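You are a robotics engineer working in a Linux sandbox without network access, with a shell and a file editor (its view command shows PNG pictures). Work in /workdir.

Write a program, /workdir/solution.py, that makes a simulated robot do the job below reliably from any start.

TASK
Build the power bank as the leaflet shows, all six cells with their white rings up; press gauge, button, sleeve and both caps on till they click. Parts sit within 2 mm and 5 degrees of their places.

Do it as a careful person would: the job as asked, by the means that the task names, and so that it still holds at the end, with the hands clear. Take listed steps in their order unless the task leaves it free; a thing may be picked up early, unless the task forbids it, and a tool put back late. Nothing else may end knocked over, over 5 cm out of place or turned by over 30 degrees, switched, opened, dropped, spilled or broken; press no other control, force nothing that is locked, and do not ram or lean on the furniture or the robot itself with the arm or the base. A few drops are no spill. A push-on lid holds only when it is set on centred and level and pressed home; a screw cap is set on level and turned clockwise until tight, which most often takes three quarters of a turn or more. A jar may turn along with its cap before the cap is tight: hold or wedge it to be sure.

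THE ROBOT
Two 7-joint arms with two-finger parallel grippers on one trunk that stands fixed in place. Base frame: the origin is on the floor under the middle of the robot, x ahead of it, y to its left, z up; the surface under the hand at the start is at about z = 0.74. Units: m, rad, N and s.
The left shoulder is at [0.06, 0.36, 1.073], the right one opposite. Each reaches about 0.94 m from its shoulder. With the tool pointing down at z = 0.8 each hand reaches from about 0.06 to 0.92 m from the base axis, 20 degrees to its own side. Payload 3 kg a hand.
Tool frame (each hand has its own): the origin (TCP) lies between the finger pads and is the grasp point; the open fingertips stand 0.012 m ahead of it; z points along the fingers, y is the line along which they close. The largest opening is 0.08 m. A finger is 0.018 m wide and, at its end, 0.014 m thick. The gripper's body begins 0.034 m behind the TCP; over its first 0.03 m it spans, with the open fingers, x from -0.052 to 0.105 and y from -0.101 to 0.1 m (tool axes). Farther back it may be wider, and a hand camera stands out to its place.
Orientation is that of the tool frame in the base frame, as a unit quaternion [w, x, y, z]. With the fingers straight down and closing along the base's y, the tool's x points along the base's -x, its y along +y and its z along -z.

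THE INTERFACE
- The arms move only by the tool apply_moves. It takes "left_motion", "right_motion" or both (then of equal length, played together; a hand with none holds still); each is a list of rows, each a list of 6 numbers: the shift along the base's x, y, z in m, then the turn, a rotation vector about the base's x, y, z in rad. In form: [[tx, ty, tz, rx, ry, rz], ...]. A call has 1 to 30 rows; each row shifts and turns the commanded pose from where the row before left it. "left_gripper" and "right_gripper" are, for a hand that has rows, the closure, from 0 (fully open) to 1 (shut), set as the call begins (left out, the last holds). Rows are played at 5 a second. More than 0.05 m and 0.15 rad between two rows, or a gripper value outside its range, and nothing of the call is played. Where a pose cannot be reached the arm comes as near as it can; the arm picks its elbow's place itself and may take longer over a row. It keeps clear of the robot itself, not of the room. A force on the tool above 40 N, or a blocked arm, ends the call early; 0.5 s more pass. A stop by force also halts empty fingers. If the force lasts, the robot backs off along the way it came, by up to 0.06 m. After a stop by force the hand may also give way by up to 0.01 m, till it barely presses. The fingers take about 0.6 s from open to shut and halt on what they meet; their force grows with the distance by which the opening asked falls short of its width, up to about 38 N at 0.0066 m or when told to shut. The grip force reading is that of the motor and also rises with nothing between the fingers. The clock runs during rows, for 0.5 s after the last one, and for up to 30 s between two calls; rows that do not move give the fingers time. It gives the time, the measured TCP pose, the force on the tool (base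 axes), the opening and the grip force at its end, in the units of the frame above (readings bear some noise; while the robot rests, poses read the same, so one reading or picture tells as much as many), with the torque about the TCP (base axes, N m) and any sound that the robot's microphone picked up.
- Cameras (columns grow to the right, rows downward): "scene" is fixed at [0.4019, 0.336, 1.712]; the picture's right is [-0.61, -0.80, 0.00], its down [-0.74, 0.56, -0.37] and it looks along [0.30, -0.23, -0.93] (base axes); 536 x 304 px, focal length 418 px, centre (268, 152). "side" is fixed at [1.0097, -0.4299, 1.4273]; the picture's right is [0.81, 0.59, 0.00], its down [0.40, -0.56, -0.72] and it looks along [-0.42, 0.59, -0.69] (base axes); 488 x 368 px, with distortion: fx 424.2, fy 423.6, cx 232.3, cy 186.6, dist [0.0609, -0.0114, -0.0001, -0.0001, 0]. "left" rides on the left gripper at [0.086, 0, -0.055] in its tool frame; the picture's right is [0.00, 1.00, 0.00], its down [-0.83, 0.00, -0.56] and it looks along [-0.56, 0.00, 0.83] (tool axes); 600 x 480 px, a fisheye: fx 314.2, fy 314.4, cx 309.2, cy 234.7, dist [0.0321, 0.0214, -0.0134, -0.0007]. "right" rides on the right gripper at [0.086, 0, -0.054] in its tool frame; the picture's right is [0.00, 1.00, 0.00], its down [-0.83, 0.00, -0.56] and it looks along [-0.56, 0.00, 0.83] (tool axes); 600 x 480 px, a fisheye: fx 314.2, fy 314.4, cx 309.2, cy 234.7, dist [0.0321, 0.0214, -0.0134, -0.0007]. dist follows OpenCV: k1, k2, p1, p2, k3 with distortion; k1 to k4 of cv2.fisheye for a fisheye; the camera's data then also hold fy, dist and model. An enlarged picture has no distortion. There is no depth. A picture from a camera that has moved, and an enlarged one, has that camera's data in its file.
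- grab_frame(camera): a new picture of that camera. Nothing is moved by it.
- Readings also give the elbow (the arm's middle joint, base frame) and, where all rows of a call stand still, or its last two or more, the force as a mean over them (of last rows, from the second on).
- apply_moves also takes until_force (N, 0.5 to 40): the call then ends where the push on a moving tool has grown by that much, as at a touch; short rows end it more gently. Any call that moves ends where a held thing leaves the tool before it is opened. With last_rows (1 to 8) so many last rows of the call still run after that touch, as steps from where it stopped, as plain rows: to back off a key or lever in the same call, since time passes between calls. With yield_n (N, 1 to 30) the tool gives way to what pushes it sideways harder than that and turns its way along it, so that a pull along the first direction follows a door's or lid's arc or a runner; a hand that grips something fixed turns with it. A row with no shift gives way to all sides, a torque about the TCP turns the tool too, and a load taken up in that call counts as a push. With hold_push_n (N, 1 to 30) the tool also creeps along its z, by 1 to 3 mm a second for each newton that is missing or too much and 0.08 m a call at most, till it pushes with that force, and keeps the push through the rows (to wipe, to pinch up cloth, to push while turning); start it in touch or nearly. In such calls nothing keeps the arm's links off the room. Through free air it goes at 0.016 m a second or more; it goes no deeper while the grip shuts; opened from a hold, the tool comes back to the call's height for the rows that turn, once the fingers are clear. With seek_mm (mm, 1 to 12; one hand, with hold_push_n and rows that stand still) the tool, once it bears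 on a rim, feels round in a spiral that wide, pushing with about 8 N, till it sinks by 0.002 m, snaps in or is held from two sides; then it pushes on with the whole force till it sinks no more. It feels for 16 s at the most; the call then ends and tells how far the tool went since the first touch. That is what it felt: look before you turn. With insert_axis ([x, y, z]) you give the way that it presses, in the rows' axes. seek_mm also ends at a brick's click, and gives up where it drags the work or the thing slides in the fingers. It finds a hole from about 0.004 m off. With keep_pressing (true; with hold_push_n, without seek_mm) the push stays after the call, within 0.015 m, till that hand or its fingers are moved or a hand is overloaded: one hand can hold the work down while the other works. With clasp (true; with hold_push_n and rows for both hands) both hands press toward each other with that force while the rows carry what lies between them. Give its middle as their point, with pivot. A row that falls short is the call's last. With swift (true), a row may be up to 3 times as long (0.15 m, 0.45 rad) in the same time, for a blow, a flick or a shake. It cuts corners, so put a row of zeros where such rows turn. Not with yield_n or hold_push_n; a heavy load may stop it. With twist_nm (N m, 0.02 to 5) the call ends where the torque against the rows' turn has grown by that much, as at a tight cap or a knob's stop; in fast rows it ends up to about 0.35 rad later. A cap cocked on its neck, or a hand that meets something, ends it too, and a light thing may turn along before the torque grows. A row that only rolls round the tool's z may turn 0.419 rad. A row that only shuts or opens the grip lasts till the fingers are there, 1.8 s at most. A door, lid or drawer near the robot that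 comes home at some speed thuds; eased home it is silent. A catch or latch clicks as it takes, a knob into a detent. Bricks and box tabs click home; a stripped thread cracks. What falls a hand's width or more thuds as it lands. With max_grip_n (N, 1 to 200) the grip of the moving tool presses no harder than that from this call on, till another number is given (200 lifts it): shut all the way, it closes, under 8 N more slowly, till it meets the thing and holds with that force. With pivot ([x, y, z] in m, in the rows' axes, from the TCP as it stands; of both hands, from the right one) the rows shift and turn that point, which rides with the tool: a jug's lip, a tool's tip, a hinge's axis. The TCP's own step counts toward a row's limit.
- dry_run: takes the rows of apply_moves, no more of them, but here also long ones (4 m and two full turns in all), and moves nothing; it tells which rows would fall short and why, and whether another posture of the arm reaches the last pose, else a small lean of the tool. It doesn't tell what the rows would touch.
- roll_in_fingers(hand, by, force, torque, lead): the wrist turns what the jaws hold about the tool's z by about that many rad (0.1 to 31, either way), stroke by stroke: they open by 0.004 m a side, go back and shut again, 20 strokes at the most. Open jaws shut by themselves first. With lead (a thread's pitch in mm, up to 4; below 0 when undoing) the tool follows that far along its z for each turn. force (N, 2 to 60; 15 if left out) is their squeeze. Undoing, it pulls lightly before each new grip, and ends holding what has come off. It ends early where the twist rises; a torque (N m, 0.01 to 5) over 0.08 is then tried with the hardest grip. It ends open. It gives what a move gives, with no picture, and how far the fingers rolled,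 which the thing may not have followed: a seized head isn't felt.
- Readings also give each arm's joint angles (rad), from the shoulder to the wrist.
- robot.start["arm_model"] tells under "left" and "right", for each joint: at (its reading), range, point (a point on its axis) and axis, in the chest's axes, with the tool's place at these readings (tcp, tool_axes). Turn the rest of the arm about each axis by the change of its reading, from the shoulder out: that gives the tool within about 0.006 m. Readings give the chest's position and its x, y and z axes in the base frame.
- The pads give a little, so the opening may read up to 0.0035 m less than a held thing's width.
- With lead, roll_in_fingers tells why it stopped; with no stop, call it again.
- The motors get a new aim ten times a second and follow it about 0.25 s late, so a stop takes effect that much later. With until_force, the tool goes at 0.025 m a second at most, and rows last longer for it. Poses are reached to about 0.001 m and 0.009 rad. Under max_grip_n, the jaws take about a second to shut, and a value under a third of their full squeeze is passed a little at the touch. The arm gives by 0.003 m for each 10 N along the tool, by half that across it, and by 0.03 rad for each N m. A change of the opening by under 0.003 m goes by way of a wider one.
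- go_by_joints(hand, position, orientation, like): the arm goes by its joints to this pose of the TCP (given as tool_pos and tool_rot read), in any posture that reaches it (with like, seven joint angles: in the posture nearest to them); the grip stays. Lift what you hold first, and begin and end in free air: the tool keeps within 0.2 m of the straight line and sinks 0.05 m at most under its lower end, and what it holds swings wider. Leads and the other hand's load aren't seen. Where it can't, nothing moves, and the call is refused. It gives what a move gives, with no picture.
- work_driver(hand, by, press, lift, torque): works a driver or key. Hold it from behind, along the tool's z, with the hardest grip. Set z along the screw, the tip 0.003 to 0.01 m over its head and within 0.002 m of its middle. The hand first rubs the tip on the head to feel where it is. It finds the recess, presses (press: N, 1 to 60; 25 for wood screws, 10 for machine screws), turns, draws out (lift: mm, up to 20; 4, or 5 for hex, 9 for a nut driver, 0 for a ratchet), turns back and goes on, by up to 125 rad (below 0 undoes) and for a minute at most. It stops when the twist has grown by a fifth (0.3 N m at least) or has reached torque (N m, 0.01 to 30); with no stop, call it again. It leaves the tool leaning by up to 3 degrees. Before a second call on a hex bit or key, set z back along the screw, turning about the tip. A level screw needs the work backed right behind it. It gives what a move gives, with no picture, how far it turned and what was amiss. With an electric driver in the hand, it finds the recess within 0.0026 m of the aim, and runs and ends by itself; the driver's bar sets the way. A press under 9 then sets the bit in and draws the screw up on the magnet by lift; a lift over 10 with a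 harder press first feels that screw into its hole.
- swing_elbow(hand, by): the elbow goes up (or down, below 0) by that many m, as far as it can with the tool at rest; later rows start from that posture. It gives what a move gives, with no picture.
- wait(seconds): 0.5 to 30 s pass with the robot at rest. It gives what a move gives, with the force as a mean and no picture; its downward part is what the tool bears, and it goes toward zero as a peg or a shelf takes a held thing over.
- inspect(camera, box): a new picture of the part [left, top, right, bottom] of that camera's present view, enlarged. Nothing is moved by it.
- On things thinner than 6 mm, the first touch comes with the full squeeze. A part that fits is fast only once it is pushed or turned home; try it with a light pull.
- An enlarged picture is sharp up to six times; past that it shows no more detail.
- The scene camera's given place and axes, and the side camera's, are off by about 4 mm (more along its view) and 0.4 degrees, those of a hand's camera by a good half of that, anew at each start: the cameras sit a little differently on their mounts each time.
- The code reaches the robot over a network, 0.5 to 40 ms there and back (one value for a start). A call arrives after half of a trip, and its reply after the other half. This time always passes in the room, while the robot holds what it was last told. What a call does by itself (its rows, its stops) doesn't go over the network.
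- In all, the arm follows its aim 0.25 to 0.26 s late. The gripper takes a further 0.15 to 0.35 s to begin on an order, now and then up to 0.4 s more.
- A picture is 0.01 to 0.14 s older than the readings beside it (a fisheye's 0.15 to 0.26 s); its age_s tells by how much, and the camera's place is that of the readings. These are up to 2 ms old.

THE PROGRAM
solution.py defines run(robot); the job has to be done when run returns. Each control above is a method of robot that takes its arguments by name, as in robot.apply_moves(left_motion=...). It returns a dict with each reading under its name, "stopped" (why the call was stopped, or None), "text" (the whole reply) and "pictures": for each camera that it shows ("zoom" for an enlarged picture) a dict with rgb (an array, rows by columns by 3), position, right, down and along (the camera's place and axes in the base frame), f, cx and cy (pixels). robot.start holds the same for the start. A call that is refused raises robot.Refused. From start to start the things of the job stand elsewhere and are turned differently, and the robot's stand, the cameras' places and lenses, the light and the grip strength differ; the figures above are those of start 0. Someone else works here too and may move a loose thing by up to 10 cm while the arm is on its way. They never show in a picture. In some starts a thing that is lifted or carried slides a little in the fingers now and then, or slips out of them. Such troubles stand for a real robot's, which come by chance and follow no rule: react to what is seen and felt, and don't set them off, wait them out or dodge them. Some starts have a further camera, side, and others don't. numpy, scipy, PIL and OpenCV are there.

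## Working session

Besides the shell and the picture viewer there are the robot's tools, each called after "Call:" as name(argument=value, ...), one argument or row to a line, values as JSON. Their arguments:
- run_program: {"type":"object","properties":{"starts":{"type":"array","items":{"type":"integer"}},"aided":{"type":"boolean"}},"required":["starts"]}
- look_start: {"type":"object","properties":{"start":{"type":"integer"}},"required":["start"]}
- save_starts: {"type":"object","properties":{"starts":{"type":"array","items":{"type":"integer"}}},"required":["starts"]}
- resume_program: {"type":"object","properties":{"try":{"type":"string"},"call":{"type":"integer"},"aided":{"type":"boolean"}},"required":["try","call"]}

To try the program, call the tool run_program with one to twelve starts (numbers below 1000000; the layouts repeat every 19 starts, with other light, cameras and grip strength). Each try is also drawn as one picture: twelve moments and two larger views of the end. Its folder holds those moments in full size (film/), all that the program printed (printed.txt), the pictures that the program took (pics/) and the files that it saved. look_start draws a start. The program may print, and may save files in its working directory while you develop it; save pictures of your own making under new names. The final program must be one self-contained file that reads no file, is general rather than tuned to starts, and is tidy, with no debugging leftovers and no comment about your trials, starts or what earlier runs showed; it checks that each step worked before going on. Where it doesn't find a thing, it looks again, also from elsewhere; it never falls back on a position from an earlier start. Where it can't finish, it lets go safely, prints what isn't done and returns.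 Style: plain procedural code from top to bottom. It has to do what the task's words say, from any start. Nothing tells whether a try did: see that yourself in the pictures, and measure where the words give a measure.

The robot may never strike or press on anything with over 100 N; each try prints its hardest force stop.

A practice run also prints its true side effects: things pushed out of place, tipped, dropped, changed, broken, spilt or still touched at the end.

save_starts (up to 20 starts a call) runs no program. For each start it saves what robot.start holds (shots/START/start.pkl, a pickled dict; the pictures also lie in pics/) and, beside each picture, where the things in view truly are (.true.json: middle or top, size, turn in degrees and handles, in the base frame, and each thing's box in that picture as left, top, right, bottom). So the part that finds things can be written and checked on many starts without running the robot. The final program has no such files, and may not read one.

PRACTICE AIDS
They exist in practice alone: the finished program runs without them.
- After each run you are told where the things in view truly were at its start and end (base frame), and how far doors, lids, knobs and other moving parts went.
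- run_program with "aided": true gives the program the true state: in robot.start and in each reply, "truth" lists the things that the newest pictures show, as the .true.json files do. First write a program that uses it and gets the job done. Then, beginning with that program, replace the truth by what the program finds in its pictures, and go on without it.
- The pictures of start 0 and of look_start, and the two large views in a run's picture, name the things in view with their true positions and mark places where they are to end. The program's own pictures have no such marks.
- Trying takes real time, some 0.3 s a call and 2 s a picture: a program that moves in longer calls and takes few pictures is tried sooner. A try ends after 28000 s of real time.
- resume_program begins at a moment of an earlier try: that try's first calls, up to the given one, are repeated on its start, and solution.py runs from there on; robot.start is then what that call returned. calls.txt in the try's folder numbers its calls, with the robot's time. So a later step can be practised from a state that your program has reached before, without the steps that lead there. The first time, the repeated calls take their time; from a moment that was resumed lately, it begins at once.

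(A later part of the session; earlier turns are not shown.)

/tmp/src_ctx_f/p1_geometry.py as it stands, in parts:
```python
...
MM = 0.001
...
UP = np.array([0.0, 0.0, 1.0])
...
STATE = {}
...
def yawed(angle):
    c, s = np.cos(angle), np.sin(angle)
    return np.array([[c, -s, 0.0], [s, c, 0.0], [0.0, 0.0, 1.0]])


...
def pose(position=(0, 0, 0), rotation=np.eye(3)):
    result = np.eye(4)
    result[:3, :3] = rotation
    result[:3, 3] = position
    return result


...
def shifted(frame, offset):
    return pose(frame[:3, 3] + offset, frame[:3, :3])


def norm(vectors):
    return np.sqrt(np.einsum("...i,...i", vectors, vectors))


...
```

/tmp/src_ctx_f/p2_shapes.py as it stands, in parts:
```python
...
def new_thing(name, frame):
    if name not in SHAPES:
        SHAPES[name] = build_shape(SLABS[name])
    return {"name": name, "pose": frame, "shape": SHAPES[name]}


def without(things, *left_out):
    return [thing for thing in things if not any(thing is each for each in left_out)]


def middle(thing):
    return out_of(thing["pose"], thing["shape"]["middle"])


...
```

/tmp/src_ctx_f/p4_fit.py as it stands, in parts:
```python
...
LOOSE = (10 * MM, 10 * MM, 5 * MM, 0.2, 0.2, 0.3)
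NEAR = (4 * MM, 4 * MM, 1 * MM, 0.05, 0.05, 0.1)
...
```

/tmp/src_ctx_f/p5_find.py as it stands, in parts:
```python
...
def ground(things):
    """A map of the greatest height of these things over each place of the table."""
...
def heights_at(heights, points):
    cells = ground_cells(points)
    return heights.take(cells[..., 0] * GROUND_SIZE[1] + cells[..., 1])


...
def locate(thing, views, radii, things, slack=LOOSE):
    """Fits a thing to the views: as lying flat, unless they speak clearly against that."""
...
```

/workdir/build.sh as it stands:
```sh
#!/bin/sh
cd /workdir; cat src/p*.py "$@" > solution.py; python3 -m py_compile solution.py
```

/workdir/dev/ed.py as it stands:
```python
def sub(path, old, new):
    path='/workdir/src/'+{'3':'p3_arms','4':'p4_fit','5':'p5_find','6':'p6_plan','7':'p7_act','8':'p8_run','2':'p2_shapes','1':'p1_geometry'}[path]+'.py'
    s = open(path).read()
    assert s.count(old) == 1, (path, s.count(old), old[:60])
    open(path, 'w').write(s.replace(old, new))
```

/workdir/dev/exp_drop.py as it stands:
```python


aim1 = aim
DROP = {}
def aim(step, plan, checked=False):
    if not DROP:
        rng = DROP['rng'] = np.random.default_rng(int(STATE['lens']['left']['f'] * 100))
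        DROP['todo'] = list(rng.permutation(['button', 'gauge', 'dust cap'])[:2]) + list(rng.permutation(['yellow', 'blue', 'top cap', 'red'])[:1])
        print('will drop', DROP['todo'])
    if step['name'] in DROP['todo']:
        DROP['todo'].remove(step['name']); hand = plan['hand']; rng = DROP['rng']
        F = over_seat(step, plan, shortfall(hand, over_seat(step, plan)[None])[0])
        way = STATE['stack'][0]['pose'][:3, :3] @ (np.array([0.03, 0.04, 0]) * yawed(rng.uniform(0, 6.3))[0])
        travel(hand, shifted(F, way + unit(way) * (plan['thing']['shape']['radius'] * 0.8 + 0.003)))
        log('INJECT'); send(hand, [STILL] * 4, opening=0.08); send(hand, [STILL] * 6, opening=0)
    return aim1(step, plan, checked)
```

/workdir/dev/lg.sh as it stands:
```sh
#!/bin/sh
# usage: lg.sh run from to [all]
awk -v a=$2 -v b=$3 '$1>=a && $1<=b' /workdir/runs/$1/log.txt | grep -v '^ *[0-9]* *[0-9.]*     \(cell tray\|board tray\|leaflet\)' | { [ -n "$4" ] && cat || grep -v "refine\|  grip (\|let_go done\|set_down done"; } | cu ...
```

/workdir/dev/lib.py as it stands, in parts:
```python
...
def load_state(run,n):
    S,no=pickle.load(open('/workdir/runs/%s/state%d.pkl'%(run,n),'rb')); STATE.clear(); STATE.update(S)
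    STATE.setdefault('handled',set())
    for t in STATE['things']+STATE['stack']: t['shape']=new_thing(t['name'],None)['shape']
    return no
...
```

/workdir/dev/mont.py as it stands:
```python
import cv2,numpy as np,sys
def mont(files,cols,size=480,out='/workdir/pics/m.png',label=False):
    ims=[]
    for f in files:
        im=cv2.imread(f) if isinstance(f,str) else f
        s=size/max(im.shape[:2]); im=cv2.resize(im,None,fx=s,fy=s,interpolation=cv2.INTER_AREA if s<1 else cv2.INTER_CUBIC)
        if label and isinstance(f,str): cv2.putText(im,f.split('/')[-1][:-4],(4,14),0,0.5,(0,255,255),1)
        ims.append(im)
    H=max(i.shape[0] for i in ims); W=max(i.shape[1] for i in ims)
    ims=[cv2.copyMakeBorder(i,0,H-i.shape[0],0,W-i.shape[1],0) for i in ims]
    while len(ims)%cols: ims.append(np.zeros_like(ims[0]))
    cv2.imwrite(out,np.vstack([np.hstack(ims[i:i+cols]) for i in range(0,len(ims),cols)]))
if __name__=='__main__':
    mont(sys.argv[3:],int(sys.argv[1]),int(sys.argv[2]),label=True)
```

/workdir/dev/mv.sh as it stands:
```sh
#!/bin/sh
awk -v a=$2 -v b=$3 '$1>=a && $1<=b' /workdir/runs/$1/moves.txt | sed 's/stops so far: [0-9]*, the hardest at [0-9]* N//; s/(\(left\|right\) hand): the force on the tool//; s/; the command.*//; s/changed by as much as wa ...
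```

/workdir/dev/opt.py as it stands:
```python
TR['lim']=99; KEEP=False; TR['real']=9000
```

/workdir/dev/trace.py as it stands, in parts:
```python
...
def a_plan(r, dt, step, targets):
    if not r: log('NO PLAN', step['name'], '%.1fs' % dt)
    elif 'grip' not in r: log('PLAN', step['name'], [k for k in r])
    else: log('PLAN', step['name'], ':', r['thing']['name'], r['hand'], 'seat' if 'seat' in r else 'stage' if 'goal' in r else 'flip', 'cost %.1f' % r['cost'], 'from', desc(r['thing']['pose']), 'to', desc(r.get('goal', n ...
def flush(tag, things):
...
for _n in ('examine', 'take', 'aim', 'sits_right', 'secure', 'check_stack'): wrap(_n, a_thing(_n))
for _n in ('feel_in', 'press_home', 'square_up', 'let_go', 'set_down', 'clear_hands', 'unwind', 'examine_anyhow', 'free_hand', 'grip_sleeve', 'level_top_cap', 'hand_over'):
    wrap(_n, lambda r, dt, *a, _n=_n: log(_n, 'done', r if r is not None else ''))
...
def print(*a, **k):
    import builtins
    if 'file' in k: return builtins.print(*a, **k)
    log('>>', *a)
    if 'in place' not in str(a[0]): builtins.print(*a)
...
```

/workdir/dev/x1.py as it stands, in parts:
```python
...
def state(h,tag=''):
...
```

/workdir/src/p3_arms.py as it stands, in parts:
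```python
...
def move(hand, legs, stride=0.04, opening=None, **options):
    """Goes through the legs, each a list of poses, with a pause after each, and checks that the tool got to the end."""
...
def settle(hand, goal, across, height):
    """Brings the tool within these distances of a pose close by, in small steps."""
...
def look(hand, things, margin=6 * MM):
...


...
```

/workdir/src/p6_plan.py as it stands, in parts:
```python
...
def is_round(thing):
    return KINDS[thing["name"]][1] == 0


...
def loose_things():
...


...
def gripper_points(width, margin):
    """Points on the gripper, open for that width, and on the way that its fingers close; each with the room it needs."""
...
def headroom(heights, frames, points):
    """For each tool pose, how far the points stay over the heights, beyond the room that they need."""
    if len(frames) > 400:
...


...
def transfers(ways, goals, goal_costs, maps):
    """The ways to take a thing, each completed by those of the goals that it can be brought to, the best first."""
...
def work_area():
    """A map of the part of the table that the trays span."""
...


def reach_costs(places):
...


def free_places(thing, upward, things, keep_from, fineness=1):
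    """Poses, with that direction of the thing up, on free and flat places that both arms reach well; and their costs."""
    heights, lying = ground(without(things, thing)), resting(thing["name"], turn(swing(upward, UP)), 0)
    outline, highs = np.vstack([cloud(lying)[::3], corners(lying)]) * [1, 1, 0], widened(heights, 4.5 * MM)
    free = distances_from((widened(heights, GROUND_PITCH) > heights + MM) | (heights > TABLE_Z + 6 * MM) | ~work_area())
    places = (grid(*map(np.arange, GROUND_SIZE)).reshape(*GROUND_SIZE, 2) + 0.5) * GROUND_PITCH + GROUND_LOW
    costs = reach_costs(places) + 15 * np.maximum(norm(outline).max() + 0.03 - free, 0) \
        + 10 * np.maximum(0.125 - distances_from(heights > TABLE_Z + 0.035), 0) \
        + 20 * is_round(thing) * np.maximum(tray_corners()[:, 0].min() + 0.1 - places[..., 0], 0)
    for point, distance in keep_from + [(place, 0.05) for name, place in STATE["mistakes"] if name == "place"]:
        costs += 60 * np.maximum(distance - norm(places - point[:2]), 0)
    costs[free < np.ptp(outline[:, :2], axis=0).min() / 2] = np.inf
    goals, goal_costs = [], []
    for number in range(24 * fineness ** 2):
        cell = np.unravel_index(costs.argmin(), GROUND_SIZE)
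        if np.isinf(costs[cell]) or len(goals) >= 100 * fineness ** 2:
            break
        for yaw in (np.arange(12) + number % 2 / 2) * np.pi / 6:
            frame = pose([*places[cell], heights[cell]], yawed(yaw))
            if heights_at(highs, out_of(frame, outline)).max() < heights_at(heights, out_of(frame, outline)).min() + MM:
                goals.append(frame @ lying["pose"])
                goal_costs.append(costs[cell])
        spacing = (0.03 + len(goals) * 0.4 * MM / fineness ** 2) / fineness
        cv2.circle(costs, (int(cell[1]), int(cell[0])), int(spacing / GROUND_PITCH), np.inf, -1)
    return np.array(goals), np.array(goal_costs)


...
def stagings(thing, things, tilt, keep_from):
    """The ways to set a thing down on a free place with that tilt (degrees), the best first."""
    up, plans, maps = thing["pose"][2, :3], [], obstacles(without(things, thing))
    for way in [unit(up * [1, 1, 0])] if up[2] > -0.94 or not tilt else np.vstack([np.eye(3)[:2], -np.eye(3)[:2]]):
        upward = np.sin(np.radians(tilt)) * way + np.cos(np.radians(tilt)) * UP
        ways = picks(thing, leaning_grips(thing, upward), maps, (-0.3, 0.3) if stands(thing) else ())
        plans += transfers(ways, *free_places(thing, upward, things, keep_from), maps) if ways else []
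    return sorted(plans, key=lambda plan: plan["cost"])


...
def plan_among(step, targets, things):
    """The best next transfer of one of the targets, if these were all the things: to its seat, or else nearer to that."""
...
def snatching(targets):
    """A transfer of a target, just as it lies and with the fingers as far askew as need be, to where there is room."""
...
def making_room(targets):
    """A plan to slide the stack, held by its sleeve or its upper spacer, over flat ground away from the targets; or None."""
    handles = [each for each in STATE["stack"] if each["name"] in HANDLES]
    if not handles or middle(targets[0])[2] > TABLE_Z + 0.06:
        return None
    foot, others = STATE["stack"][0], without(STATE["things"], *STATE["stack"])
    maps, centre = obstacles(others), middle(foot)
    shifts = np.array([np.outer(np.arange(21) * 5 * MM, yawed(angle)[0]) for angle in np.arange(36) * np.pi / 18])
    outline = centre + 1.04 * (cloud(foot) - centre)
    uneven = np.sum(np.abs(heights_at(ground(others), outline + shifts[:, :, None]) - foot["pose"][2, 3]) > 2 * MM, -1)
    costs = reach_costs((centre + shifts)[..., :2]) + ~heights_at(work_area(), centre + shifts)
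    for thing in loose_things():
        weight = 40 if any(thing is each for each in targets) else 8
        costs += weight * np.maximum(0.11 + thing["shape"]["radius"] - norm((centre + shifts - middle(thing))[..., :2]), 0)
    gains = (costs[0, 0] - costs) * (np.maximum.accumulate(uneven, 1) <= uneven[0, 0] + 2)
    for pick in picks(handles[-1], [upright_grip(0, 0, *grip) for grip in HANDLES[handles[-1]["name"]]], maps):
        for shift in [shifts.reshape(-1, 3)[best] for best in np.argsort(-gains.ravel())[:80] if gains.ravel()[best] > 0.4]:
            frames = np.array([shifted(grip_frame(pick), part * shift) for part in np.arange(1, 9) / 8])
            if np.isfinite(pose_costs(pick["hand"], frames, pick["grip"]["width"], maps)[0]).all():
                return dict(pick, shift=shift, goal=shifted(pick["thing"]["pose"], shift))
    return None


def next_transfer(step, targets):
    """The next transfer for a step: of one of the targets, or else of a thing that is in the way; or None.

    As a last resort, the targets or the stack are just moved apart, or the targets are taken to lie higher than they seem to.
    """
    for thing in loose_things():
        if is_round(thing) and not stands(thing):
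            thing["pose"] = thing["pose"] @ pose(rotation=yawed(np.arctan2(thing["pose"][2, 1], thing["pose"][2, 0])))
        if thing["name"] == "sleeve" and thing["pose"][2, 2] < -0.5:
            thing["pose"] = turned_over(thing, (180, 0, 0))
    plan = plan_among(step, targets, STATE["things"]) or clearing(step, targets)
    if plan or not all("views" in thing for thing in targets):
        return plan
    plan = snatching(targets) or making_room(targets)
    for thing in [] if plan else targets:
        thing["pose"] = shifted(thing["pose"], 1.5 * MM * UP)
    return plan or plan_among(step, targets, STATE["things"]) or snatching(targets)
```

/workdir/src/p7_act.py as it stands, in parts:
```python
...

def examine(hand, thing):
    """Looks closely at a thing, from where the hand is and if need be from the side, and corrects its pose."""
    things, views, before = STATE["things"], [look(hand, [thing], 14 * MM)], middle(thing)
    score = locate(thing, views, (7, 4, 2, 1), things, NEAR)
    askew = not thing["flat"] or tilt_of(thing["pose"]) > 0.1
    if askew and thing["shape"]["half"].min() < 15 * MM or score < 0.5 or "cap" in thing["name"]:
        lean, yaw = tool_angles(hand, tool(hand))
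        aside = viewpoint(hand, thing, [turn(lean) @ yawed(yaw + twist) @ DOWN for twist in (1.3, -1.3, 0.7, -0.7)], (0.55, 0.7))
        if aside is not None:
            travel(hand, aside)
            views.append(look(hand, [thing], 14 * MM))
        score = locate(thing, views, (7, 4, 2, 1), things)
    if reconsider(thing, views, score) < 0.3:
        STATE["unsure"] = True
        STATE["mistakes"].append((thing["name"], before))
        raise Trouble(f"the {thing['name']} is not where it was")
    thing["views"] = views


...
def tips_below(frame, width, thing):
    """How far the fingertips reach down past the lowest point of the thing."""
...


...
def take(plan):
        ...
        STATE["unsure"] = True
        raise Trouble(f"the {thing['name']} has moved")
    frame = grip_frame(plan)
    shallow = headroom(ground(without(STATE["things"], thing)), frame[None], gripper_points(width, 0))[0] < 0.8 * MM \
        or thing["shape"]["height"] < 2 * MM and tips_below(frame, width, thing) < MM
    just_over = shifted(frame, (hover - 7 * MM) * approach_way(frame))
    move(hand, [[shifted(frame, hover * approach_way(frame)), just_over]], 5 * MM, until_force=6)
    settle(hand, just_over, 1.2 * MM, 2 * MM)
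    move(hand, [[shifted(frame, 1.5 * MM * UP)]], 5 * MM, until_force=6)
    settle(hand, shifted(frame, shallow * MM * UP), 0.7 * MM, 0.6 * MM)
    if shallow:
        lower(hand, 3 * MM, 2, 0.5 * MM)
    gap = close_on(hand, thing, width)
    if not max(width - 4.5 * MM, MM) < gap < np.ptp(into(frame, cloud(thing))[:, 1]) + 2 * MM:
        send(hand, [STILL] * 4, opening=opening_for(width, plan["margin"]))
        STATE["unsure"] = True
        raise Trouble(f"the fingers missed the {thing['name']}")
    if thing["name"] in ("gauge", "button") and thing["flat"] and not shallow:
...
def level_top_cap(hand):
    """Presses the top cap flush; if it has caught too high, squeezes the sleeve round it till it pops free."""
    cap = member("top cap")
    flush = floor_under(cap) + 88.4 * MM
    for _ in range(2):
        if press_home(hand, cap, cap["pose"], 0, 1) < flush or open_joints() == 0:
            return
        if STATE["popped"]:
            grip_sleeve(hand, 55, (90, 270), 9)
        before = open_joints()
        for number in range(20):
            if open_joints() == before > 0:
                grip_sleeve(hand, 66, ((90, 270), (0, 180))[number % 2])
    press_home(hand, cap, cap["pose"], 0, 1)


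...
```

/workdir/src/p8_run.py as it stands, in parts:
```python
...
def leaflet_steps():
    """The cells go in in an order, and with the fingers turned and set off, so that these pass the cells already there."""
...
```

View /workdir/pics/m.png

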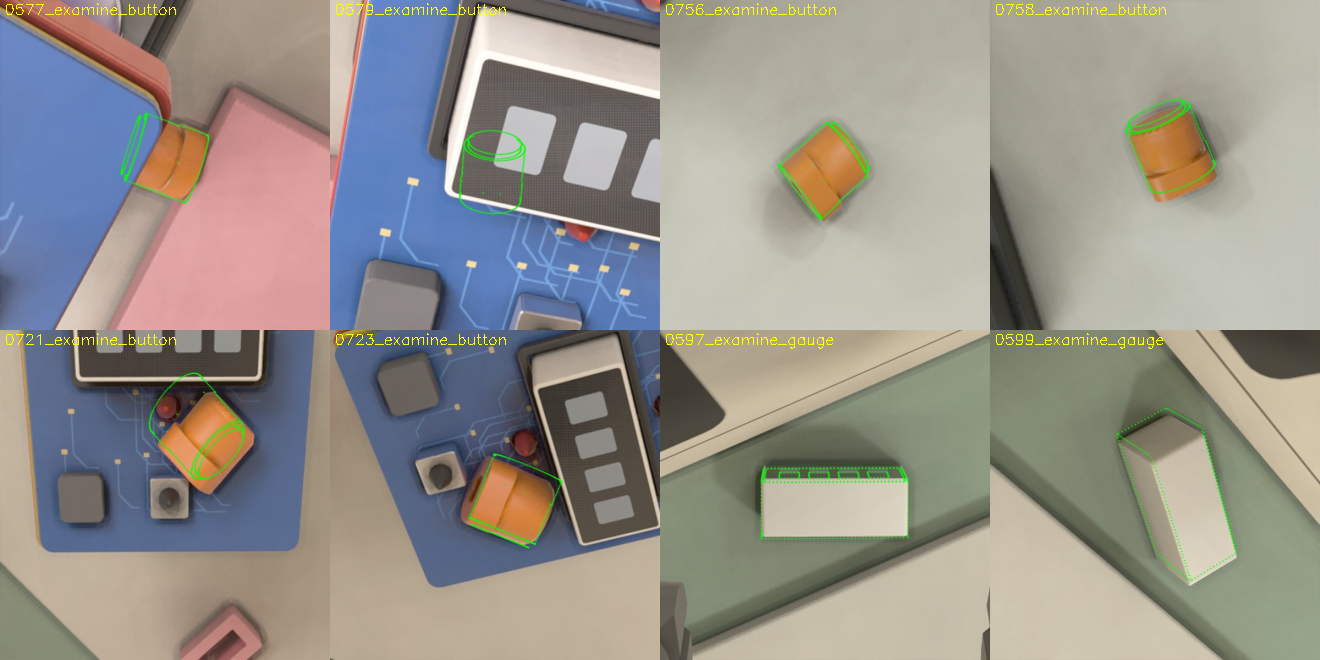

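```bash
cd /workdir && sed -i 's/mont(sys.argv\[3:\],/mont([f for f in sys.argv[3:] if __import__("os").path.exists(f)],/' dev/mont.py && python3 dev/mont.py 3 440 runs/037_start145/v/0049* runs/037_start145/v/0051* runs/037_start141/v/0048* runs/037_start141/v/0644* runs/037_start141/v/0648* runs/037_start141/v/0695*; W=150 dev/lg.sh 037_start141 642 696 all | grep -E "yellow|tray"; W=150 dev/mv.sh 037_start141 960 971
```

```text
 642  883.6     yellow (550.75 -56.76 742.18) yaw 167.53 tilt 9.16 0.87
 642  883.6 ==== STEP 10 yellow real 593
 642  883.6 NO PLAN yellow 1.4s
 644  897.2     refine yellow [644] NEAR s=0.97 n=400 (550.52 -56.85 742.04) yaw 167.53 tilt 9.16
 644  897.2     refine yellow [644] LEVEL s=0.58 n=369 (550.60 -56.79 740.01) yaw 167.53 tilt 0.00
 644  897.2     choose yellow (550.52 -56.85 742.04) yaw 167.53 tilt 9.16
 644  897.2     refine yellow [644] LOOSE s=0.97 n=400 (550.52 -56.85 742.04) yaw 167.53 tilt 9.15
 644  897.2     refine yellow [644] LEVEL s=0.58 n=370 (550.60 -56.79 740.01) yaw 167.54 tilt 0.00
 644  897.2   EXAMINE yellow (550.52 -56.85 742.04) yaw 167.53 tilt 9.15 err [0.4 0.2 0.6] yaw 0.5 T9   0.1s
 644  897.2 PLAN yellow : yellow right stage cost 4.4 from (550.52 -56.85 743.54) yaw 167.53 tilt 9.15 to (713.40 21.70 751.93) yaw 150.00 tilt 15.00 
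 648  904.3   refine yellow [644, 648] NEAR s=0.82 n=726 (550.57 -56.93 741.79) yaw 167.60 tilt 9.52
 648  904.3   refine yellow [644, 648] LEVEL s=0.37 n=643 (550.55 -56.81 740.00) yaw 167.57 tilt 0.00
 648  904.3   refine yellow [648] NEAR s=0.92 n=326 (550.52 -57.21 741.76) yaw 167.58 tilt 9.50
 650  907.3 TAKE yellow (550.52 -57.21 741.76) yaw 167.58 tilt 9.50 err [ 0.4 -0.2  0.3] yaw 0.6 T9   0.1s
 650  907.3 >> Trouble with the yellow: the right arm was stopped: stopped in row 4 (right hand): the force on the tool changed by as much as was aske
 692  957.0     yellow (550.84 -57.05 743.25) yaw 167.48 tilt 9.48 0.76
 692  957.0 ==== STEP 10 yellow real 653
 692  957.0 NO PLAN yellow 0.3s
 695  970.4     refine yellow [695] NEAR s=0.98 n=400 (550.45 -56.81 742.04) yaw 167.48 tilt 9.18
 695  970.4     refine yellow [695] LEVEL s=0.58 n=369 (550.53 -56.76 740.01) yaw 167.47 tilt 0.00
 695  970.4     choose yellow (550.46 -56.81 741.99) yaw 167.49 tilt 9.22
 695  970.4     refine yellow [695] LOOSE s=0.97 n=400 (550.46 -56.81 741.99) yaw 167.49 tilt 9.19
 695  970.4     refine yellow [695] LEVEL s=0.58 n=369 (550.53 -56.75 740.01) yaw 167.46 tilt 0.00
 695  970.4   EXAMINE yellow (550.46 -56.81 741.99) yaw 167.49 tilt 9.19 err [0.4 0.2 0.6] yaw 0.5 T9   0.2s
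 695  970.4 NO PLAN yellow 0.8s
 695  970.4 >> Trouble with the yellow: there is no way to take the yellow.
 960 1339.0 r move<travel<take 30 (613.90 -210.70 772.40) yaw -28.21 tilt 22.44 F [-0.1 -0.7  0.1] gap 15.9/0 q0.2 
 962 1340.7 r move<take 5 (614.90 -211.00 765.20) yaw -28.21 tilt 22.44 F [-0.5 -0.5  0.2] gap 15.9/0 q0.2 
 963 1342.0 r move<take 4 (615.00 -211.00 757.20) yaw -28.21 tilt 22.44 F [ 0.2 -0.1  0. ] gap 15.9/0 q0.2 
 964 1343.0 r settle<take 2 (615.20 -210.80 756.40) yaw -28.21 tilt 22.44 F [0.1 0.1 0.5] gap 15.9/0 q0.2 
 965 1343.9 r settle<take 2 (614.70 -210.70 756.40) yaw -27.62 tilt 22.64 F [ 0.  -0.1  0.3] gap 15.9/0 q0.2 
 966 1344.8 r settle<take 2 (614.70 -210.90 755.20) yaw -28.21 tilt 22.66 F [ 0.6 -0.8 -0.6] gap 15.9/0 q0.2 
 967 1345.7 r close_on<take 5 (614.50 -211.30 756.00) yaw -28.21 tilt 22.66 F [ 0.  -0.3  0.1] gap 8.9/41 q0.2 stopped in row 1  passed its limit at 4
 968 1347.6 r lower<take 8 (614.90 -211.30 754.80) yaw -28.21 tilt 22.66 F [-0.4  0.3  0.7] gap 8.9/41 q0.2 stopped in row 7  F
 969 1349.2 r move<take 5 (614.80 -211.50 766.60) yaw -28.21 tilt 22.66 F [-0.2 -0.5  0.9] gap 8.9/41 q0.2 
 970 1350.5 r move<travel<set_down 4 (614.60 -211.40 802.20) yaw -28.21 tilt 22.66 F [ 0.1  0.  -0.4] gap 8.9/41 q0.2 
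 971 1352.5 r move<travel<set_down 30 (624.10 -173.90 852.30) yaw -3.71 tilt 16.21 F [-0.9  0.2  0.3] gap 0.0/32 q0.2 stopped in row 7 (right hand): t
```

View /workdir/pics/m.png

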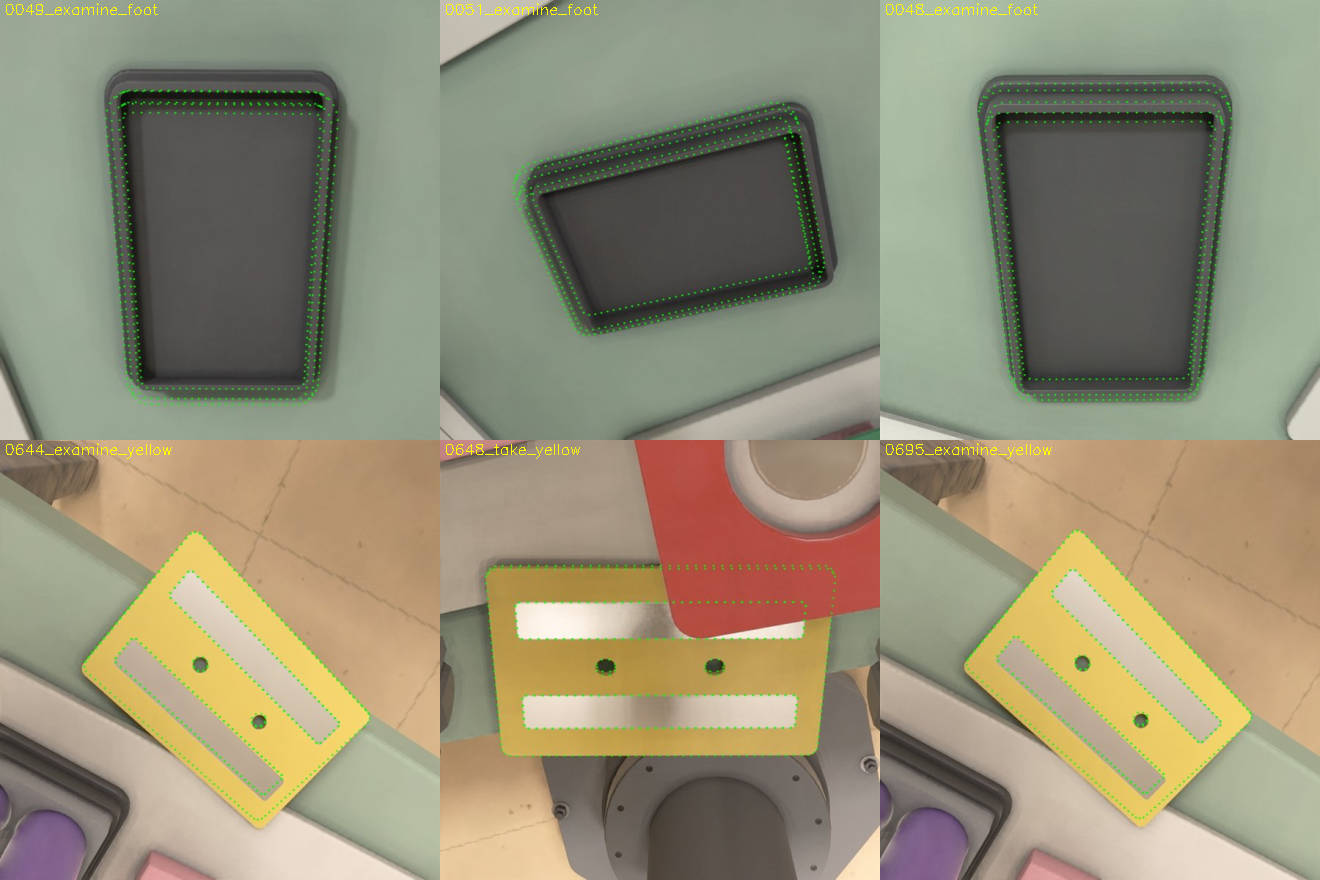

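```bash
cd /workdir && python3 - <<'E'
exec(open('/workdir/dev/ed.py').read())
sub('7','''def examine(hand, thing):''','''def relocate(thing, views, slack):
    """Fits a thing to the views, as having kept its place or as having moved, whichever scores better."""
    twins, others = [dict(thing), dict(thing)], without(STATE["things"], thing)
    scores = [locate(twin, views, radii, others, slack) for twin, radii in zip(twins, ((7, 4, 2, 1), (2, 1)))]
    thing.update(twins[np.argmax(scores)])
    return max(scores)


def examine(hand, thing):''')
sub('7','score = locate(thing, views, (7, 4, 2, 1), things, NEAR)','score = relocate(thing, views, NEAR)')
sub('7','''        score = locate(thing, views, (7, 4, 2, 1), things)
    if reconsider''','''        score = relocate(thing, views, LOOSE)
    if reconsider''')
sub('7','''    things, views, before = STATE["things"], [look(hand, [thing], 14 * MM)], middle(thing)''','''    views, before = [look(hand, [thing], 14 * MM)], middle(thing)''')
sub('7','''    shallow = headroom(ground(without(STATE["things"], thing)), frame[None], gripper_points(width, 0))[0] < 0.8 * MM \\
        or thing["shape"]["height"] < 2 * MM and tips_below(frame, width, thing) < MM
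''','''    room = headroom(ground(without(STATE["things"], thing)), frame[None], gripper_points(width, plan["margin"]) * [1, 1, 1, 0])[0]
    shallow = room < 1.15 * MM or thing["shape"]["height"] < 2 * MM and tips_below(frame, width, thing) < MM
    lowest = shifted(frame, np.clip(-room, 0, 3 * MM) * UP)
''')
sub('7','''    move(hand, [[shifted(frame, 1.5 * MM * UP)]], 5 * MM, until_force=6)
    settle(hand, shifted(frame, shallow * MM * UP), 0.7 * MM, 0.6 * MM)''','''    move(hand, [[shifted(lowest, 1.5 * MM * UP)]], 5 * MM, until_force=6)
    settle(hand, shifted(lowest, shallow * MM * UP), 0.7 * MM, 0.6 * MM)''')
sub('6','''        + 20 * is_round(thing) * np.maximum(''','''        + 20 * (is_round(thing) or thing["name"] == "foot") * np.maximum(''')
sub('6','''    for thing in [] if plan else targets:
        thing["pose"] = shifted(thing["pose"], 1.5 * MM * UP)
    return plan or plan_among(step, targets, STATE["things"]) or snatching(targets)''','''    for _ in range(2):
        for thing in [] if plan else targets:
            thing["pose"] = shifted(thing["pose"], 1.2 * MM * UP)
        plan = plan or plan_among(step, targets, STATE["things"]) or snatching(targets)
    return plan''')
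sub('6','''    costs = reach_costs((centre + shifts)[..., :2]) + ~heights_at(work_area(), centre + shifts)''',
'''    costs = reach_costs((centre + shifts)[..., :2]) + 3 * ~heights_at(work_area(), centre + shifts - [0.04, 0, 0])''')
E
grep -h "PLAN foot : foot" runs/03[1-7]*/log.txt | sed 's/.* to (\([0-9]*\).*/\1/' | sort -n | uniq -c | tr '\n' ' '
cat > dev/n15.py <<'E'
exec(open('/workdir/dev/lib.py').read())
steps=leaflet_steps(); seen=set()
for d in sorted(glob.glob('/workdir/runs/03[1-47]*')):
    k=int(d.split('start')[1])%19
    if k in seen: continue
    seen.add(k); n=min(int(re.findall(r'state(\d+)',f)[0]) for f in glob.glob(d+'/state*.pkl'))
    load_state(d.split('/')[-1],n); STATE.setdefault('undone',[])
    p=next_transfer(steps[0],[t for t in loose_things() if t['name']=='foot']); print(k,p and (p['thing']['name'],np.round(p['goal'][:3,3]*1e3),round(p['cost'],1)))
E
python3 dev/n15.py
```

```text
      4 611       4 612       4 618       6 620       4 621       8 632       4 633       2 653       4 660       2 662       6 669       4 671       3 693       2 707       6 708       2 710       2 716      10 728       6 732       4 734       1 737       2 747       2 776       4 780       2 782       4 785 0 ('foot', array([671., -89., 745.]), np.float64(1.0))
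1 ('foot', array([733.,  -1., 745.]), np.float64(1.7))
2 ('foot', array([646., -98., 745.]), np.float64(2.3))
3 ('foot', array([734., -47., 745.]), np.float64(1.8))
4 ('foot', array([728., -58., 745.]), np.float64(1.8))
5 ('cell', array([697.,  -1., 745.]), np.float64(0.2))
6 ('foot', array([679., -95., 745.]), np.float64(1.2))
7 ('foot', array([734., -47., 745.]), np.float64(2.2))
8 ('foot', array([ 613., -106.,  745.]), np.float64(2.2))
9 ('foot', array([785., 166., 740.]), np.float64(3.0))
10 ('foot', array([692., -41., 745.]), np.float64(1.0))
11 ('foot', array([694., 145., 740.]), np.float64(1.7))
12 ('foot', array([632., -98., 745.]), np.float64(1.7))
13 ('foot', array([782., 151., 740.]), np.float64(2.9))
14 ('foot', array([709., -35., 745.]), np.float64(1.4))
15 ('blue', array([620., -92., 745.]), np.float64(0.9))
16 ('foot', array([680., -95., 745.]), np.float64(1.7))
17 ('foot', array([709.,  14., 745.]), np.float64(3.3))
18 ('foot', array([776., 145., 740.]), np.float64(2.3))
```

```bash
cd /workdir && python3 - <<'E'
exec(open('/workdir/dev/ed.py').read())
sub('6','''        plans += transfers(ways, *free_places(thing, upward, things, keep_from), maps) if ways else []''',
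'''        if ways:
            plans += transfers(ways, *free_places(thing, upward, things, keep_from, 1 + (thing["name"] == "foot")), maps)''')
E
time python3 dev/n15.py | sed 's/np.float64//;s/array//'; python3 dev/mock.py 0 | grep -v "in place"; sed -i "s/default_rng(int(STATE\['lens'\]\['left'\]\['f'\] \* 100))/default_rng()/" dev/exp_drop.py;  ./build.sh dev/hooks.py dev/trace.py dev/opt.py dev/exp_drop.py
```

```text
0 ('foot', ([671., -89., 745.]), (1.0))
1 ('foot', ([733.,  -1., 745.]), (1.7))
2 ('foot', ([634., -97., 745.]), (2.3))
3 ('foot', ([704., -52., 745.]), (1.7))
4 ('foot', ([703., -58., 745.]), (1.7))
5 ('cell', ([697.,  -1., 745.]), (0.2))
6 ('foot', ([679., -95., 745.]), (1.2))
7 ('foot', ([719., -50., 745.]), (2.1))
8 ('foot', ([ 613., -106.,  745.]), (2.2))
9 ('foot', ([785., 166., 740.]), (3.0))
10 ('foot', ([692., -41., 745.]), (1.0))
11 ('foot', ([694., 145., 740.]), (1.7))
12 ('foot', ([632., -98., 745.]), (1.7))
13 ('foot', ([782., 151., 740.]), (2.9))
14 ('foot', ([709., -35., 745.]), (1.4))
15 ('blue', ([620., -92., 745.]), (0.9))
16 ('foot', ([680., -95., 745.]), (1.7))
17 ('foot', ([709.,  14., 745.]), (3.3))
18 ('foot', ([776., 145., 740.]), (2.3))
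0 left 0 415 847.3000000000001 14.472578643
real	0m22.624s
user	0m21.628s
sys	0m0.947s
```

```bash
cd /workdir && python3 - <<'E'
exec(open('/workdir/dev/ed.py').read())
sub('6','''        if ways:
            plans += transfers(ways, *free_places(thing, upward, things, keep_from, 1 + (thing["name"] == "foot")), maps)''',
'''        plans += transfers(ways, *free_places(thing, upward, things, keep_from), maps) if ways else []''')
s=open('dev/trace.py').read()
s=s.replace("'level_top_cap', 'hand_over'):","'level_top_cap', 'hand_over', 'slide_stack'):").replace("'seat' if 'seat' in r else 'stage'","'seat' if 'seat' in r else 'slide' if 'shift' in r else 'stage'")
open('dev/trace.py','w').write(s)
E
cat >> dev/exp_drop.py <<'E'
next_transfer1 = next_transfer
SLIDES = ['gauge', 'dust cap']
def next_transfer(step, targets):
    if step['name'] in SLIDES:
        SLIDES.remove(step['name'])
        for a in np.random.default_rng().permutation(8):
            fake = new_thing('button', pose(middle(STATE['stack'][0]) + 0.06 * yawed(a * 0.785)[0] - 5 * MM * UP)); STATE['things'].append(fake)
            plan = making_room([fake]); STATE['things'].pop()
            if plan and norm(plan['shift']) > 0.025:
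                a_plan(plan, 0, step, 0); return plan
    return next_transfer1(step, targets)
E
./build.sh dev/hooks.py dev/trace.py dev/opt.py dev/exp_drop.py
```

```text
(no output)
```

Call:
run_program(
  starts=[134,137,142,145],
  aided=true,
)

```text
start 134: the program ran to its end; ended at 2597 s after 1835 calls; force stops 0; side effects: none; picture: runs/038_start134/film.png
truly, at the start (base frame, m): case foot middle [0.61, 0.195, 0.745], turned 64.0 degrees; green contact board middle [0.785, 0.305, 0.755], turned -90.0 degrees; grey cell spacer middle [0.613, 0.535, 0.746], turned -130.0 degrees; red cell spacer middle [0.856, 0.51, 0.751], turned 104.0 degrees; round cell middle [0.554, 0.126, 0.772], turned -89.0 degrees; round cell middle [0.773, 0.231, 0.772], turned -156.0 degrees; round cell middle [0.715, 0.303, 0.777], turned 80.0 degrees; round cell middle [0.77, 0.55, 0.772], turned -80.0 degrees; round cell middle [0.934, 0.455, 0.772], turned 98.0 degrees; round cell middle [0.651, 0.29, 0.777], turned 54.0 degrees; yellow contact board middle [0.635, 0.095, 0.755], turned -90.0 degrees; blue power board middle [0.705, 0.225, 0.746], turned 111.0 degrees; charge gauge middle [0.687, -0.086, 0.75], turned 73.0 degrees; orange button middle [0.718, 0.114, 0.75], turned 162.0 degrees; case sleeve middle [0.914, -0.076, 0.78], turned 103.0 degrees; top cap middle [0.799, 0.127, 0.749], turned -18.0 degrees
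truly, at the end (base frame, m): case foot middle [0.725, -0.042, 0.75], turned 121.0 degrees; green contact board middle [0.725, -0.042, 0.75], turned 121.0 degrees; grey cell spacer middle [0.725, -0.042, 0.756], turned -59.0 degrees; red cell spacer middle [0.725, -0.042, 0.817], turned 121.0 degrees; round cell middle [0.712, -0.062, 0.784], turned -93.0 degrees; round cell middle [0.73, -0.051, 0.784], turned 154.0 degrees; round cell middle [0.748, -0.04, 0.784], turned 110.0 degrees; round cell middle [0.719, -0.033, 0.784], turned -161.0 degrees; round cell middle [0.737, -0.022, 0.784], turned -26.0 degrees; round cell middle [0.701, -0.044, 0.784], turned 42.0 degrees; yellow contact board middle [0.725, -0.042, 0.819], turned -60.0 degrees; blue power board middle [0.725, -0.042, 0.826], turned 121.0 degrees; charge gauge middle [0.725, -0.042, 0.827], turned -60.0 degrees; orange button middle [0.745, -0.03, 0.83], turned -2.0 degrees; case sleeve middle [0.725, -0.042, 0.789], turned 121.0 degrees; top cap middle [0.725, -0.042, 0.829], turned 121.0 degrees
Trouble with the foot: the foot swings in the fingers.
Trouble with the foot: the foot is not between the fingers.
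Trouble with the green: the green is not between the fingers.
will drop [np.str_('button'), np.str_('dust cap'), np.str_('red')]
Trouble with the red: the red is not between the fingers.
Trouble with the gauge: the power bank is not where it was.
Trouble with the button: the button is not between the fingers.
Trouble with the button: the button has moved.
Trouble with the button: the button doesn't come nearer to its place.
Trouble with the top cap: the top cap is not between the fingers.
Trouble with the dust cap: the dust cap is not between the fingers.
The power bank is built.

start 137: the program ran to its end; ended at 2481 s after 1818 calls; force stops 0; side effects: none; picture: runs/038_start137/film.png
truly, at the start (base frame, m): case foot middle [0.809, 0.166, 0.745], turned -89.0 degrees; green contact board middle [0.785, 0.255, 0.755], turned -90.0 degrees; grey cell spacer middle [0.786, 0.513, 0.746], turned 72.0 degrees; red cell spacer middle [0.709, 0.428, 0.753], turned -120.0 degrees; round cell middle [0.583, 0.507, 0.772], turned 124.0 degrees; round cell middle [0.648, 0.151, 0.772], turned 68.0 degrees; round cell middle [0.723, 0.307, 0.777], turned -12.0 degrees; round cell middle [0.587, 0.291, 0.777], turned -167.0 degrees; round cell middle [0.819, 0.41, 0.777], turned -74.0 degrees; round cell middle [0.934, 0.398, 0.772], turned -137.0 degrees; yellow contact board middle [0.651, 0.067, 0.755], turned -92.0 degrees; blue power board middle [0.632, -0.116, 0.76], turned 11.0 degrees; charge gauge middle [0.78, 0.016, 0.75], turned -111.0 degrees; orange button middle [0.83, -0.087, 0.75], turned -22.0 degrees; case sleeve middle [0.716, -0.194, 0.78], turned 180.0 degrees; top cap middle [0.595, -0.107, 0.747], turned -133.0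 degrees
truly, at the end (base frame, m): case foot middle [0.766, 0.029, 0.75], turned -136.0 degrees; green contact board middle [0.766, 0.03, 0.75], turned -136.0 degrees; grey cell spacer middle [0.766, 0.029, 0.756], turned 44.0 degrees; red cell spacer middle [0.766, 0.028, 0.817], turned 44.0 degrees; round cell middle [0.758, 0.021, 0.784], turned 160.0 degrees; round cell middle [0.773, 0.006, 0.784], turned -13.0 degrees; round cell middle [0.744, 0.036, 0.784], turned -58.0 degrees; round cell middle [0.773, 0.036, 0.784], turned -103.0 degrees; round cell middle [0.759, 0.051, 0.784], turned -170.0 degrees; round cell middle [0.788, 0.021, 0.784], turned -35.0 degrees; yellow contact board middle [0.766, 0.028, 0.819], turned -136.0 degrees; blue power board middle [0.766, 0.029, 0.826], turned 44.0 degrees; charge gauge middle [0.766, 0.029, 0.826], turned -135.0 degrees; orange button middle [0.781, 0.012, 0.829], turned 180.0 degrees; case sleeve middle [0.766, 0.029, 0.789], turned 44.0 degrees; top cap middle [0.766, 0.03, 0.829], turned 44.0 degrees
will drop [np.str_('dust cap'), np.str_('button'), np.str_('red')]
Trouble with the red: the left arm fell short.
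Trouble with the yellow: the yellow doesn't sit right.
Trouble with the yellow: the yellow has moved.
Trouble with the button: the button is not between the fingers.
Trouble with the button: the power bank is not where it was.
Trouble with the dust cap: the dust cap is not between the fingers.
Trouble with the dust cap: the dust cap is not where it was.
Trouble with the dust cap: the dust cap has moved.
Not done: a click with the dust cap.

start 142: the program ran to its end; ended at 1469 s after 1113 calls; force stops 0; side effects: none; picture: runs/038_start142/film.png
truly, at the start (base frame, m): case foot middle [0.78, 0.176, 0.745], turned -103.0 degrees; green contact board middle [0.79, 0.27, 0.755], turned -92.0 degrees; grey cell spacer middle [0.773, 0.327, 0.751], turned 86.0 degrees; red cell spacer middle [0.853, 0.431, 0.753], turned -152.0 degrees; round cell middle [0.673, 0.182, 0.772], turned 94.0 degrees; round cell middle [0.552, 0.349, 0.772], turned -22.0 degrees; round cell middle [0.779, 0.424, 0.777], turned 79.0 degrees; round cell middle [0.675, 0.134, 0.772], turned -129.0 degrees; round cell middle [0.713, 0.5, 0.772], turned 6.0 degrees; round cell middle [0.601, 0.186, 0.772], turned 75.0 degrees; yellow contact board middle [0.635, 0.045, 0.755], turned -90.0 degrees; blue power board middle [0.577, -0.163, 0.749], turned 50.0 degrees; charge gauge middle [0.884, -0.116, 0.745], turned 49.0 degrees; orange button middle [0.699, 0.001, 0.75], turned -45.0 degrees; case sleeve middle [0.734, -0.089, 0.785], turned -134.0 degrees; top cap middle [0.754, 0.069, 0.749], turned -2.0 degrees
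truly, at the end (base frame, m): case foot middle [0.705, 0.153, 0.745], turned 43.0 degrees; green contact board middle [0.705, 0.153, 0.745], turned 43.0 degrees; grey cell spacer middle [0.704, 0.154, 0.751], turned 43.0 degrees; red cell spacer middle [0.654, 0.191, 0.75], turned -35.0 degrees; round cell middle [0.698, 0.176, 0.779], turned 31.0 degrees; round cell middle [0.711, 0.131, 0.779], turned -58.0 degrees; round cell middle [0.697, 0.146, 0.779], turned 122.0 degrees; round cell middle [0.727, 0.146, 0.779], turned -103.0 degrees; round cell middle [0.683, 0.162, 0.779], turned -58.0 degrees; round cell middle [0.712, 0.161, 0.779], turned 144.0 degrees; yellow contact board middle [0.654, 0.191, 0.752], turned -36.0 degrees; blue power board middle [0.642, 0.135, 0.755], turned 138.0 degrees; charge gauge middle [0.642, 0.135, 0.756], turned 138.0 degrees; orange button middle [0.68, 0.006, 0.75], turned -143.0 degrees; case sleeve middle [0.734, -0.089, 0.785], turned -134.0 degrees; top cap middle [0.754, 0.069, 0.749], turned -2.0 degrees
will drop [np.str_('button'), np.str_('dust cap'), np.str_('yellow')]
Trouble with the yellow: the yellow is not between the fingers.
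Trouble with the gauge: the gauge has moved.
Trouble with the button: the button is not between the fingers.
Trouble with the button: the button has moved.
Trouble with the button: the power bank is not where it was.
Trouble with the button: the power bank is not where it was.
Trouble with the button: the power bank is not where it was.
Trouble with the button: the power bank is not where it was.
Trouble with the button: the power bank is not where it was.
Not done: button, sleeve, top cap, dust cap.

start 145: the program ran to its end; ended at 1783 s after 1292 calls; force stops 1, the hardest at 40 N; side effects: none; picture: runs/038_start145/film.png
truly, at the start (base frame, m): case foot middle [0.778, 0.15, 0.745], turned -103.0 degrees; green contact board middle [0.785, 0.255, 0.755], turned -90.0 degrees; grey cell spacer middle [0.8, 0.504, 0.746], turned 82.0 degrees; red cell spacer middle [0.577, 0.466, 0.751], turned -35.0 degrees; round cell middle [0.647, 0.231, 0.777], turned 57.0 degrees; round cell middle [0.862, 0.45, 0.772], turned 7.0 degrees; round cell middle [0.851, 0.343, 0.772], turned 0.0 degrees; round cell middle [0.718, 0.241, 0.777], turned -139.0 degrees; round cell middle [0.554, 0.319, 0.772], turned 55.0 degrees; round cell middle [0.767, 0.311, 0.777], turned -149.0 degrees; yellow contact board middle [0.635, 0.045, 0.755], turned -90.0 degrees; blue power board middle [0.702, -0.04, 0.751], turned 139.0 degrees; charge gauge middle [0.784, -0.091, 0.75], turned -132.0 degrees; orange button middle [0.568, 0.037, 0.745], turned 38.0 degrees; case sleeve middle [0.609, 0.136, 0.78], turned -128.0 degrees; top cap middle [0.659, -0.207, 0.744], turned -51.0 degrees
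truly, at the end (base frame, m): case foot middle [0.636, -0.095, 0.75], turned -119.0 degrees; green contact board middle [0.636, -0.095, 0.75], turned 61.0 degrees; grey cell spacer middle [0.636, -0.095, 0.756], turned 61.0 degrees; red cell spacer middle [0.636, -0.095, 0.817], turned -119.0 degrees; round cell middle [0.641, -0.086, 0.784], turned -63.0 degrees; round cell middle [0.659, -0.096, 0.784], turned -153.0 degrees; round cell middle [0.622, -0.076, 0.784], turned -63.0 degrees; round cell middle [0.612, -0.094, 0.784], turned -153.0 degrees; round cell middle [0.63, -0.104, 0.784], turned -63.0 degrees; round cell middle [0.649, -0.114, 0.784], turned -176.0 degrees; yellow contact board middle [0.636, -0.095, 0.819], turned -119.0 degrees; blue power board middle [0.636, -0.095, 0.826], turned -119.0 degrees; charge gauge middle [0.636, -0.095, 0.826], turned 61.0 degrees; orange button middle [0.616, -0.083, 0.829], turned -148.0 degrees; case sleeve middle [0.636, -0.095, 0.789], turned -119.0 degrees; top cap middle [0.636, -0.095, 0.829], turned -119.0 degrees
will drop [np.str_('button'), np.str_('gauge'), np.str_('red')]
Trouble with the red: the red is not between the fingers.
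Trouble with the yellow: something is in the way of the yellow.
Trouble with the yellow: the yellow is not between the fingers.
Trouble with the gauge: the gauge is not between the fingers.
Trouble with the gauge: the power bank is not where it was.
Trouble with the button: the button is not between the fingers.
Trouble with the sleeve: the sleeve is not between the fingers.
The power bank is built.
```

```bash
cd /workdir; grep END runs/038*/log.txt; for s in 134 137 142 145; do echo == $s; grep -E " slide cost|slide_stack done|TROUBLE in (slide|check_st)" runs/038_start$s/log.txt | cut -c1-150; grep -E " slide_stack 22" runs/038_start$s/moves.txt | cut -c1-150; done
```

```text
runs/038_start134/log.txt:1835 2596.6 END real 2078
runs/038_start137/log.txt:1818 2481.0 END real 3154
runs/038_start142/log.txt:1113 1468.7 END real 1169
runs/038_start145/log.txt:1292 1783.4 END real 1521
== 134
 763 1015.0 PLAN gauge : red left slide cost 0.2 from (733.40 1.03 808.93) yaw 120.28 tilt 0.08 to (646.80 -48.97 808.93) yaw 120.28 tilt 0.08 w 44 m 
 775 1032.8     TROUBLE in check_stack the power bank is not where it was
 775 1032.8   TROUBLE in slide_stack the power bank is not where it was
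 775 1032.8 slide_stack done 
1627 2264.6 PLAN dust cap : sleeve left slide cost 0.2 from (727.97 -4.84 749.11) yaw 120.67 tilt 0.16 to (705.74 56.24 749.11) yaw 120.67 tilt 0.16 w
1640 2290.4 slide_stack done 
1715 2395.2 PLAN dust cap : sleeve left slide cost -0.1 from (704.80 56.24 749.11) yaw 121.28 tilt 0.18 to (722.17 -42.24 749.11) yaw 121.28 tilt 0.18
1727 2419.5 slide_stack done 
 771 1027.0 l slide_stack 22 (707.10 -15.10 827.10) yaw 30.49 tilt 0.51 F [0.9 0.9 2.3] gap 43.9/19 q0.6 stopped in row 9 (left hand): the force on th
1636 2284.7 l slide_stack 22 (706.00 56.60 817.80) yaw 30.49 tilt 0.41 F [ 1.5 -3.9  1.2] gap 52.4/19 q0.6 
1723 2413.0 l slide_stack 22 (724.20 -42.10 815.30) yaw 30.74 tilt 0.11 F [-0.4 -0.1 -1.4] gap 52.2/18 q0.7 
== 137
 713  977.5 PLAN gauge : red right slide cost -0.0 from (729.98 -53.02 808.40) yaw 44.45 tilt 0.22 to (719.56 6.07 808.40) yaw 44.45 tilt 0.22 w 44 m 
 725  999.5 slide_stack done 
1043 1476.9   TROUBLE in check_stack the power bank is not where it was
1219 1720.4 PLAN dust cap : sleeve right slide cost -0.0 from (727.02 -42.40 749.06) yaw 43.48 tilt 0.03 to (756.09 37.47 749.06) yaw 43.48 tilt 0.03 
1232 1749.1 slide_stack done 
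 721  993.5 r slide_stack 22 (726.40 -21.70 825.10) yaw -45.90 tilt 0.72 F [ 0.8 -0.4  0.7] gap 43.8/20 q0.5 stopped in row 14 (right hand): the force
1228 1742.4 r slide_stack 22 (758.40 37.00 815.50) yaw -45.65 tilt 0.11 F [ 0.2 -0.4 -0.9] gap 52.4/20 q0.5 
== 142
 575  738.6 PLAN gauge : red left slide cost -0.1 from (783.35 168.48 804.00) yaw -135.20 tilt 0.22 to (684.87 151.11 804.00) yaw -135.20 tilt 0.22 w 
 589  762.4 slide_stack done 
 901 1194.3   TROUBLE in check_stack the power bank is not where it was
 955 1263.0   TROUBLE in check_stack the power bank is not where it was
1009 1331.9   TROUBLE in check_stack the power bank is not where it was
1059 1396.5   TROUBLE in check_stack the power bank is not where it was
1111 1463.6   TROUBLE in check_stack the power bank is not where it was
 584  754.8 l slide_stack 22 (686.70 152.70 817.00) yaw -45.65 tilt 0.47 F [2.7 0.8 3.9] gap 44.1/19 q0.3 
== 145
 757 1045.8 PLAN gauge : red right slide cost -0.1 from (634.47 -95.74 809.09) yaw -118.55 tilt 0.20 to (704.47 -95.74 809.09) yaw -118.55 tilt 0.20 w
 770 1066.2 slide_stack done 
 891 1235.3   TROUBLE in check_stack the power bank is not where it was
1233 1689.1 PLAN dust cap : sleeve right slide cost -0.1 from (636.30 -95.92 749.41) yaw 60.84 tilt 0.13 to (706.30 -95.92 749.41) yaw 60.84 tilt 0.13
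1245 1706.3 slide_stack done 
 765 1058.4 r slide_stack 22 (655.60 -94.50 825.80) yaw -28.13 tilt 0.16 F [-1.4 -0.7  3.7] gap 44.2/19 q0.9 stopped in row 8 (right hand): the force 
1241 1700.6 r slide_stack 22 (638.40 -96.60 815.90) yaw -30.13 tilt 0.26 F [ 1.4 -0.2  0.8] gap 52.3/16 q0.7 stopped in row 3 (right hand): the force 
```

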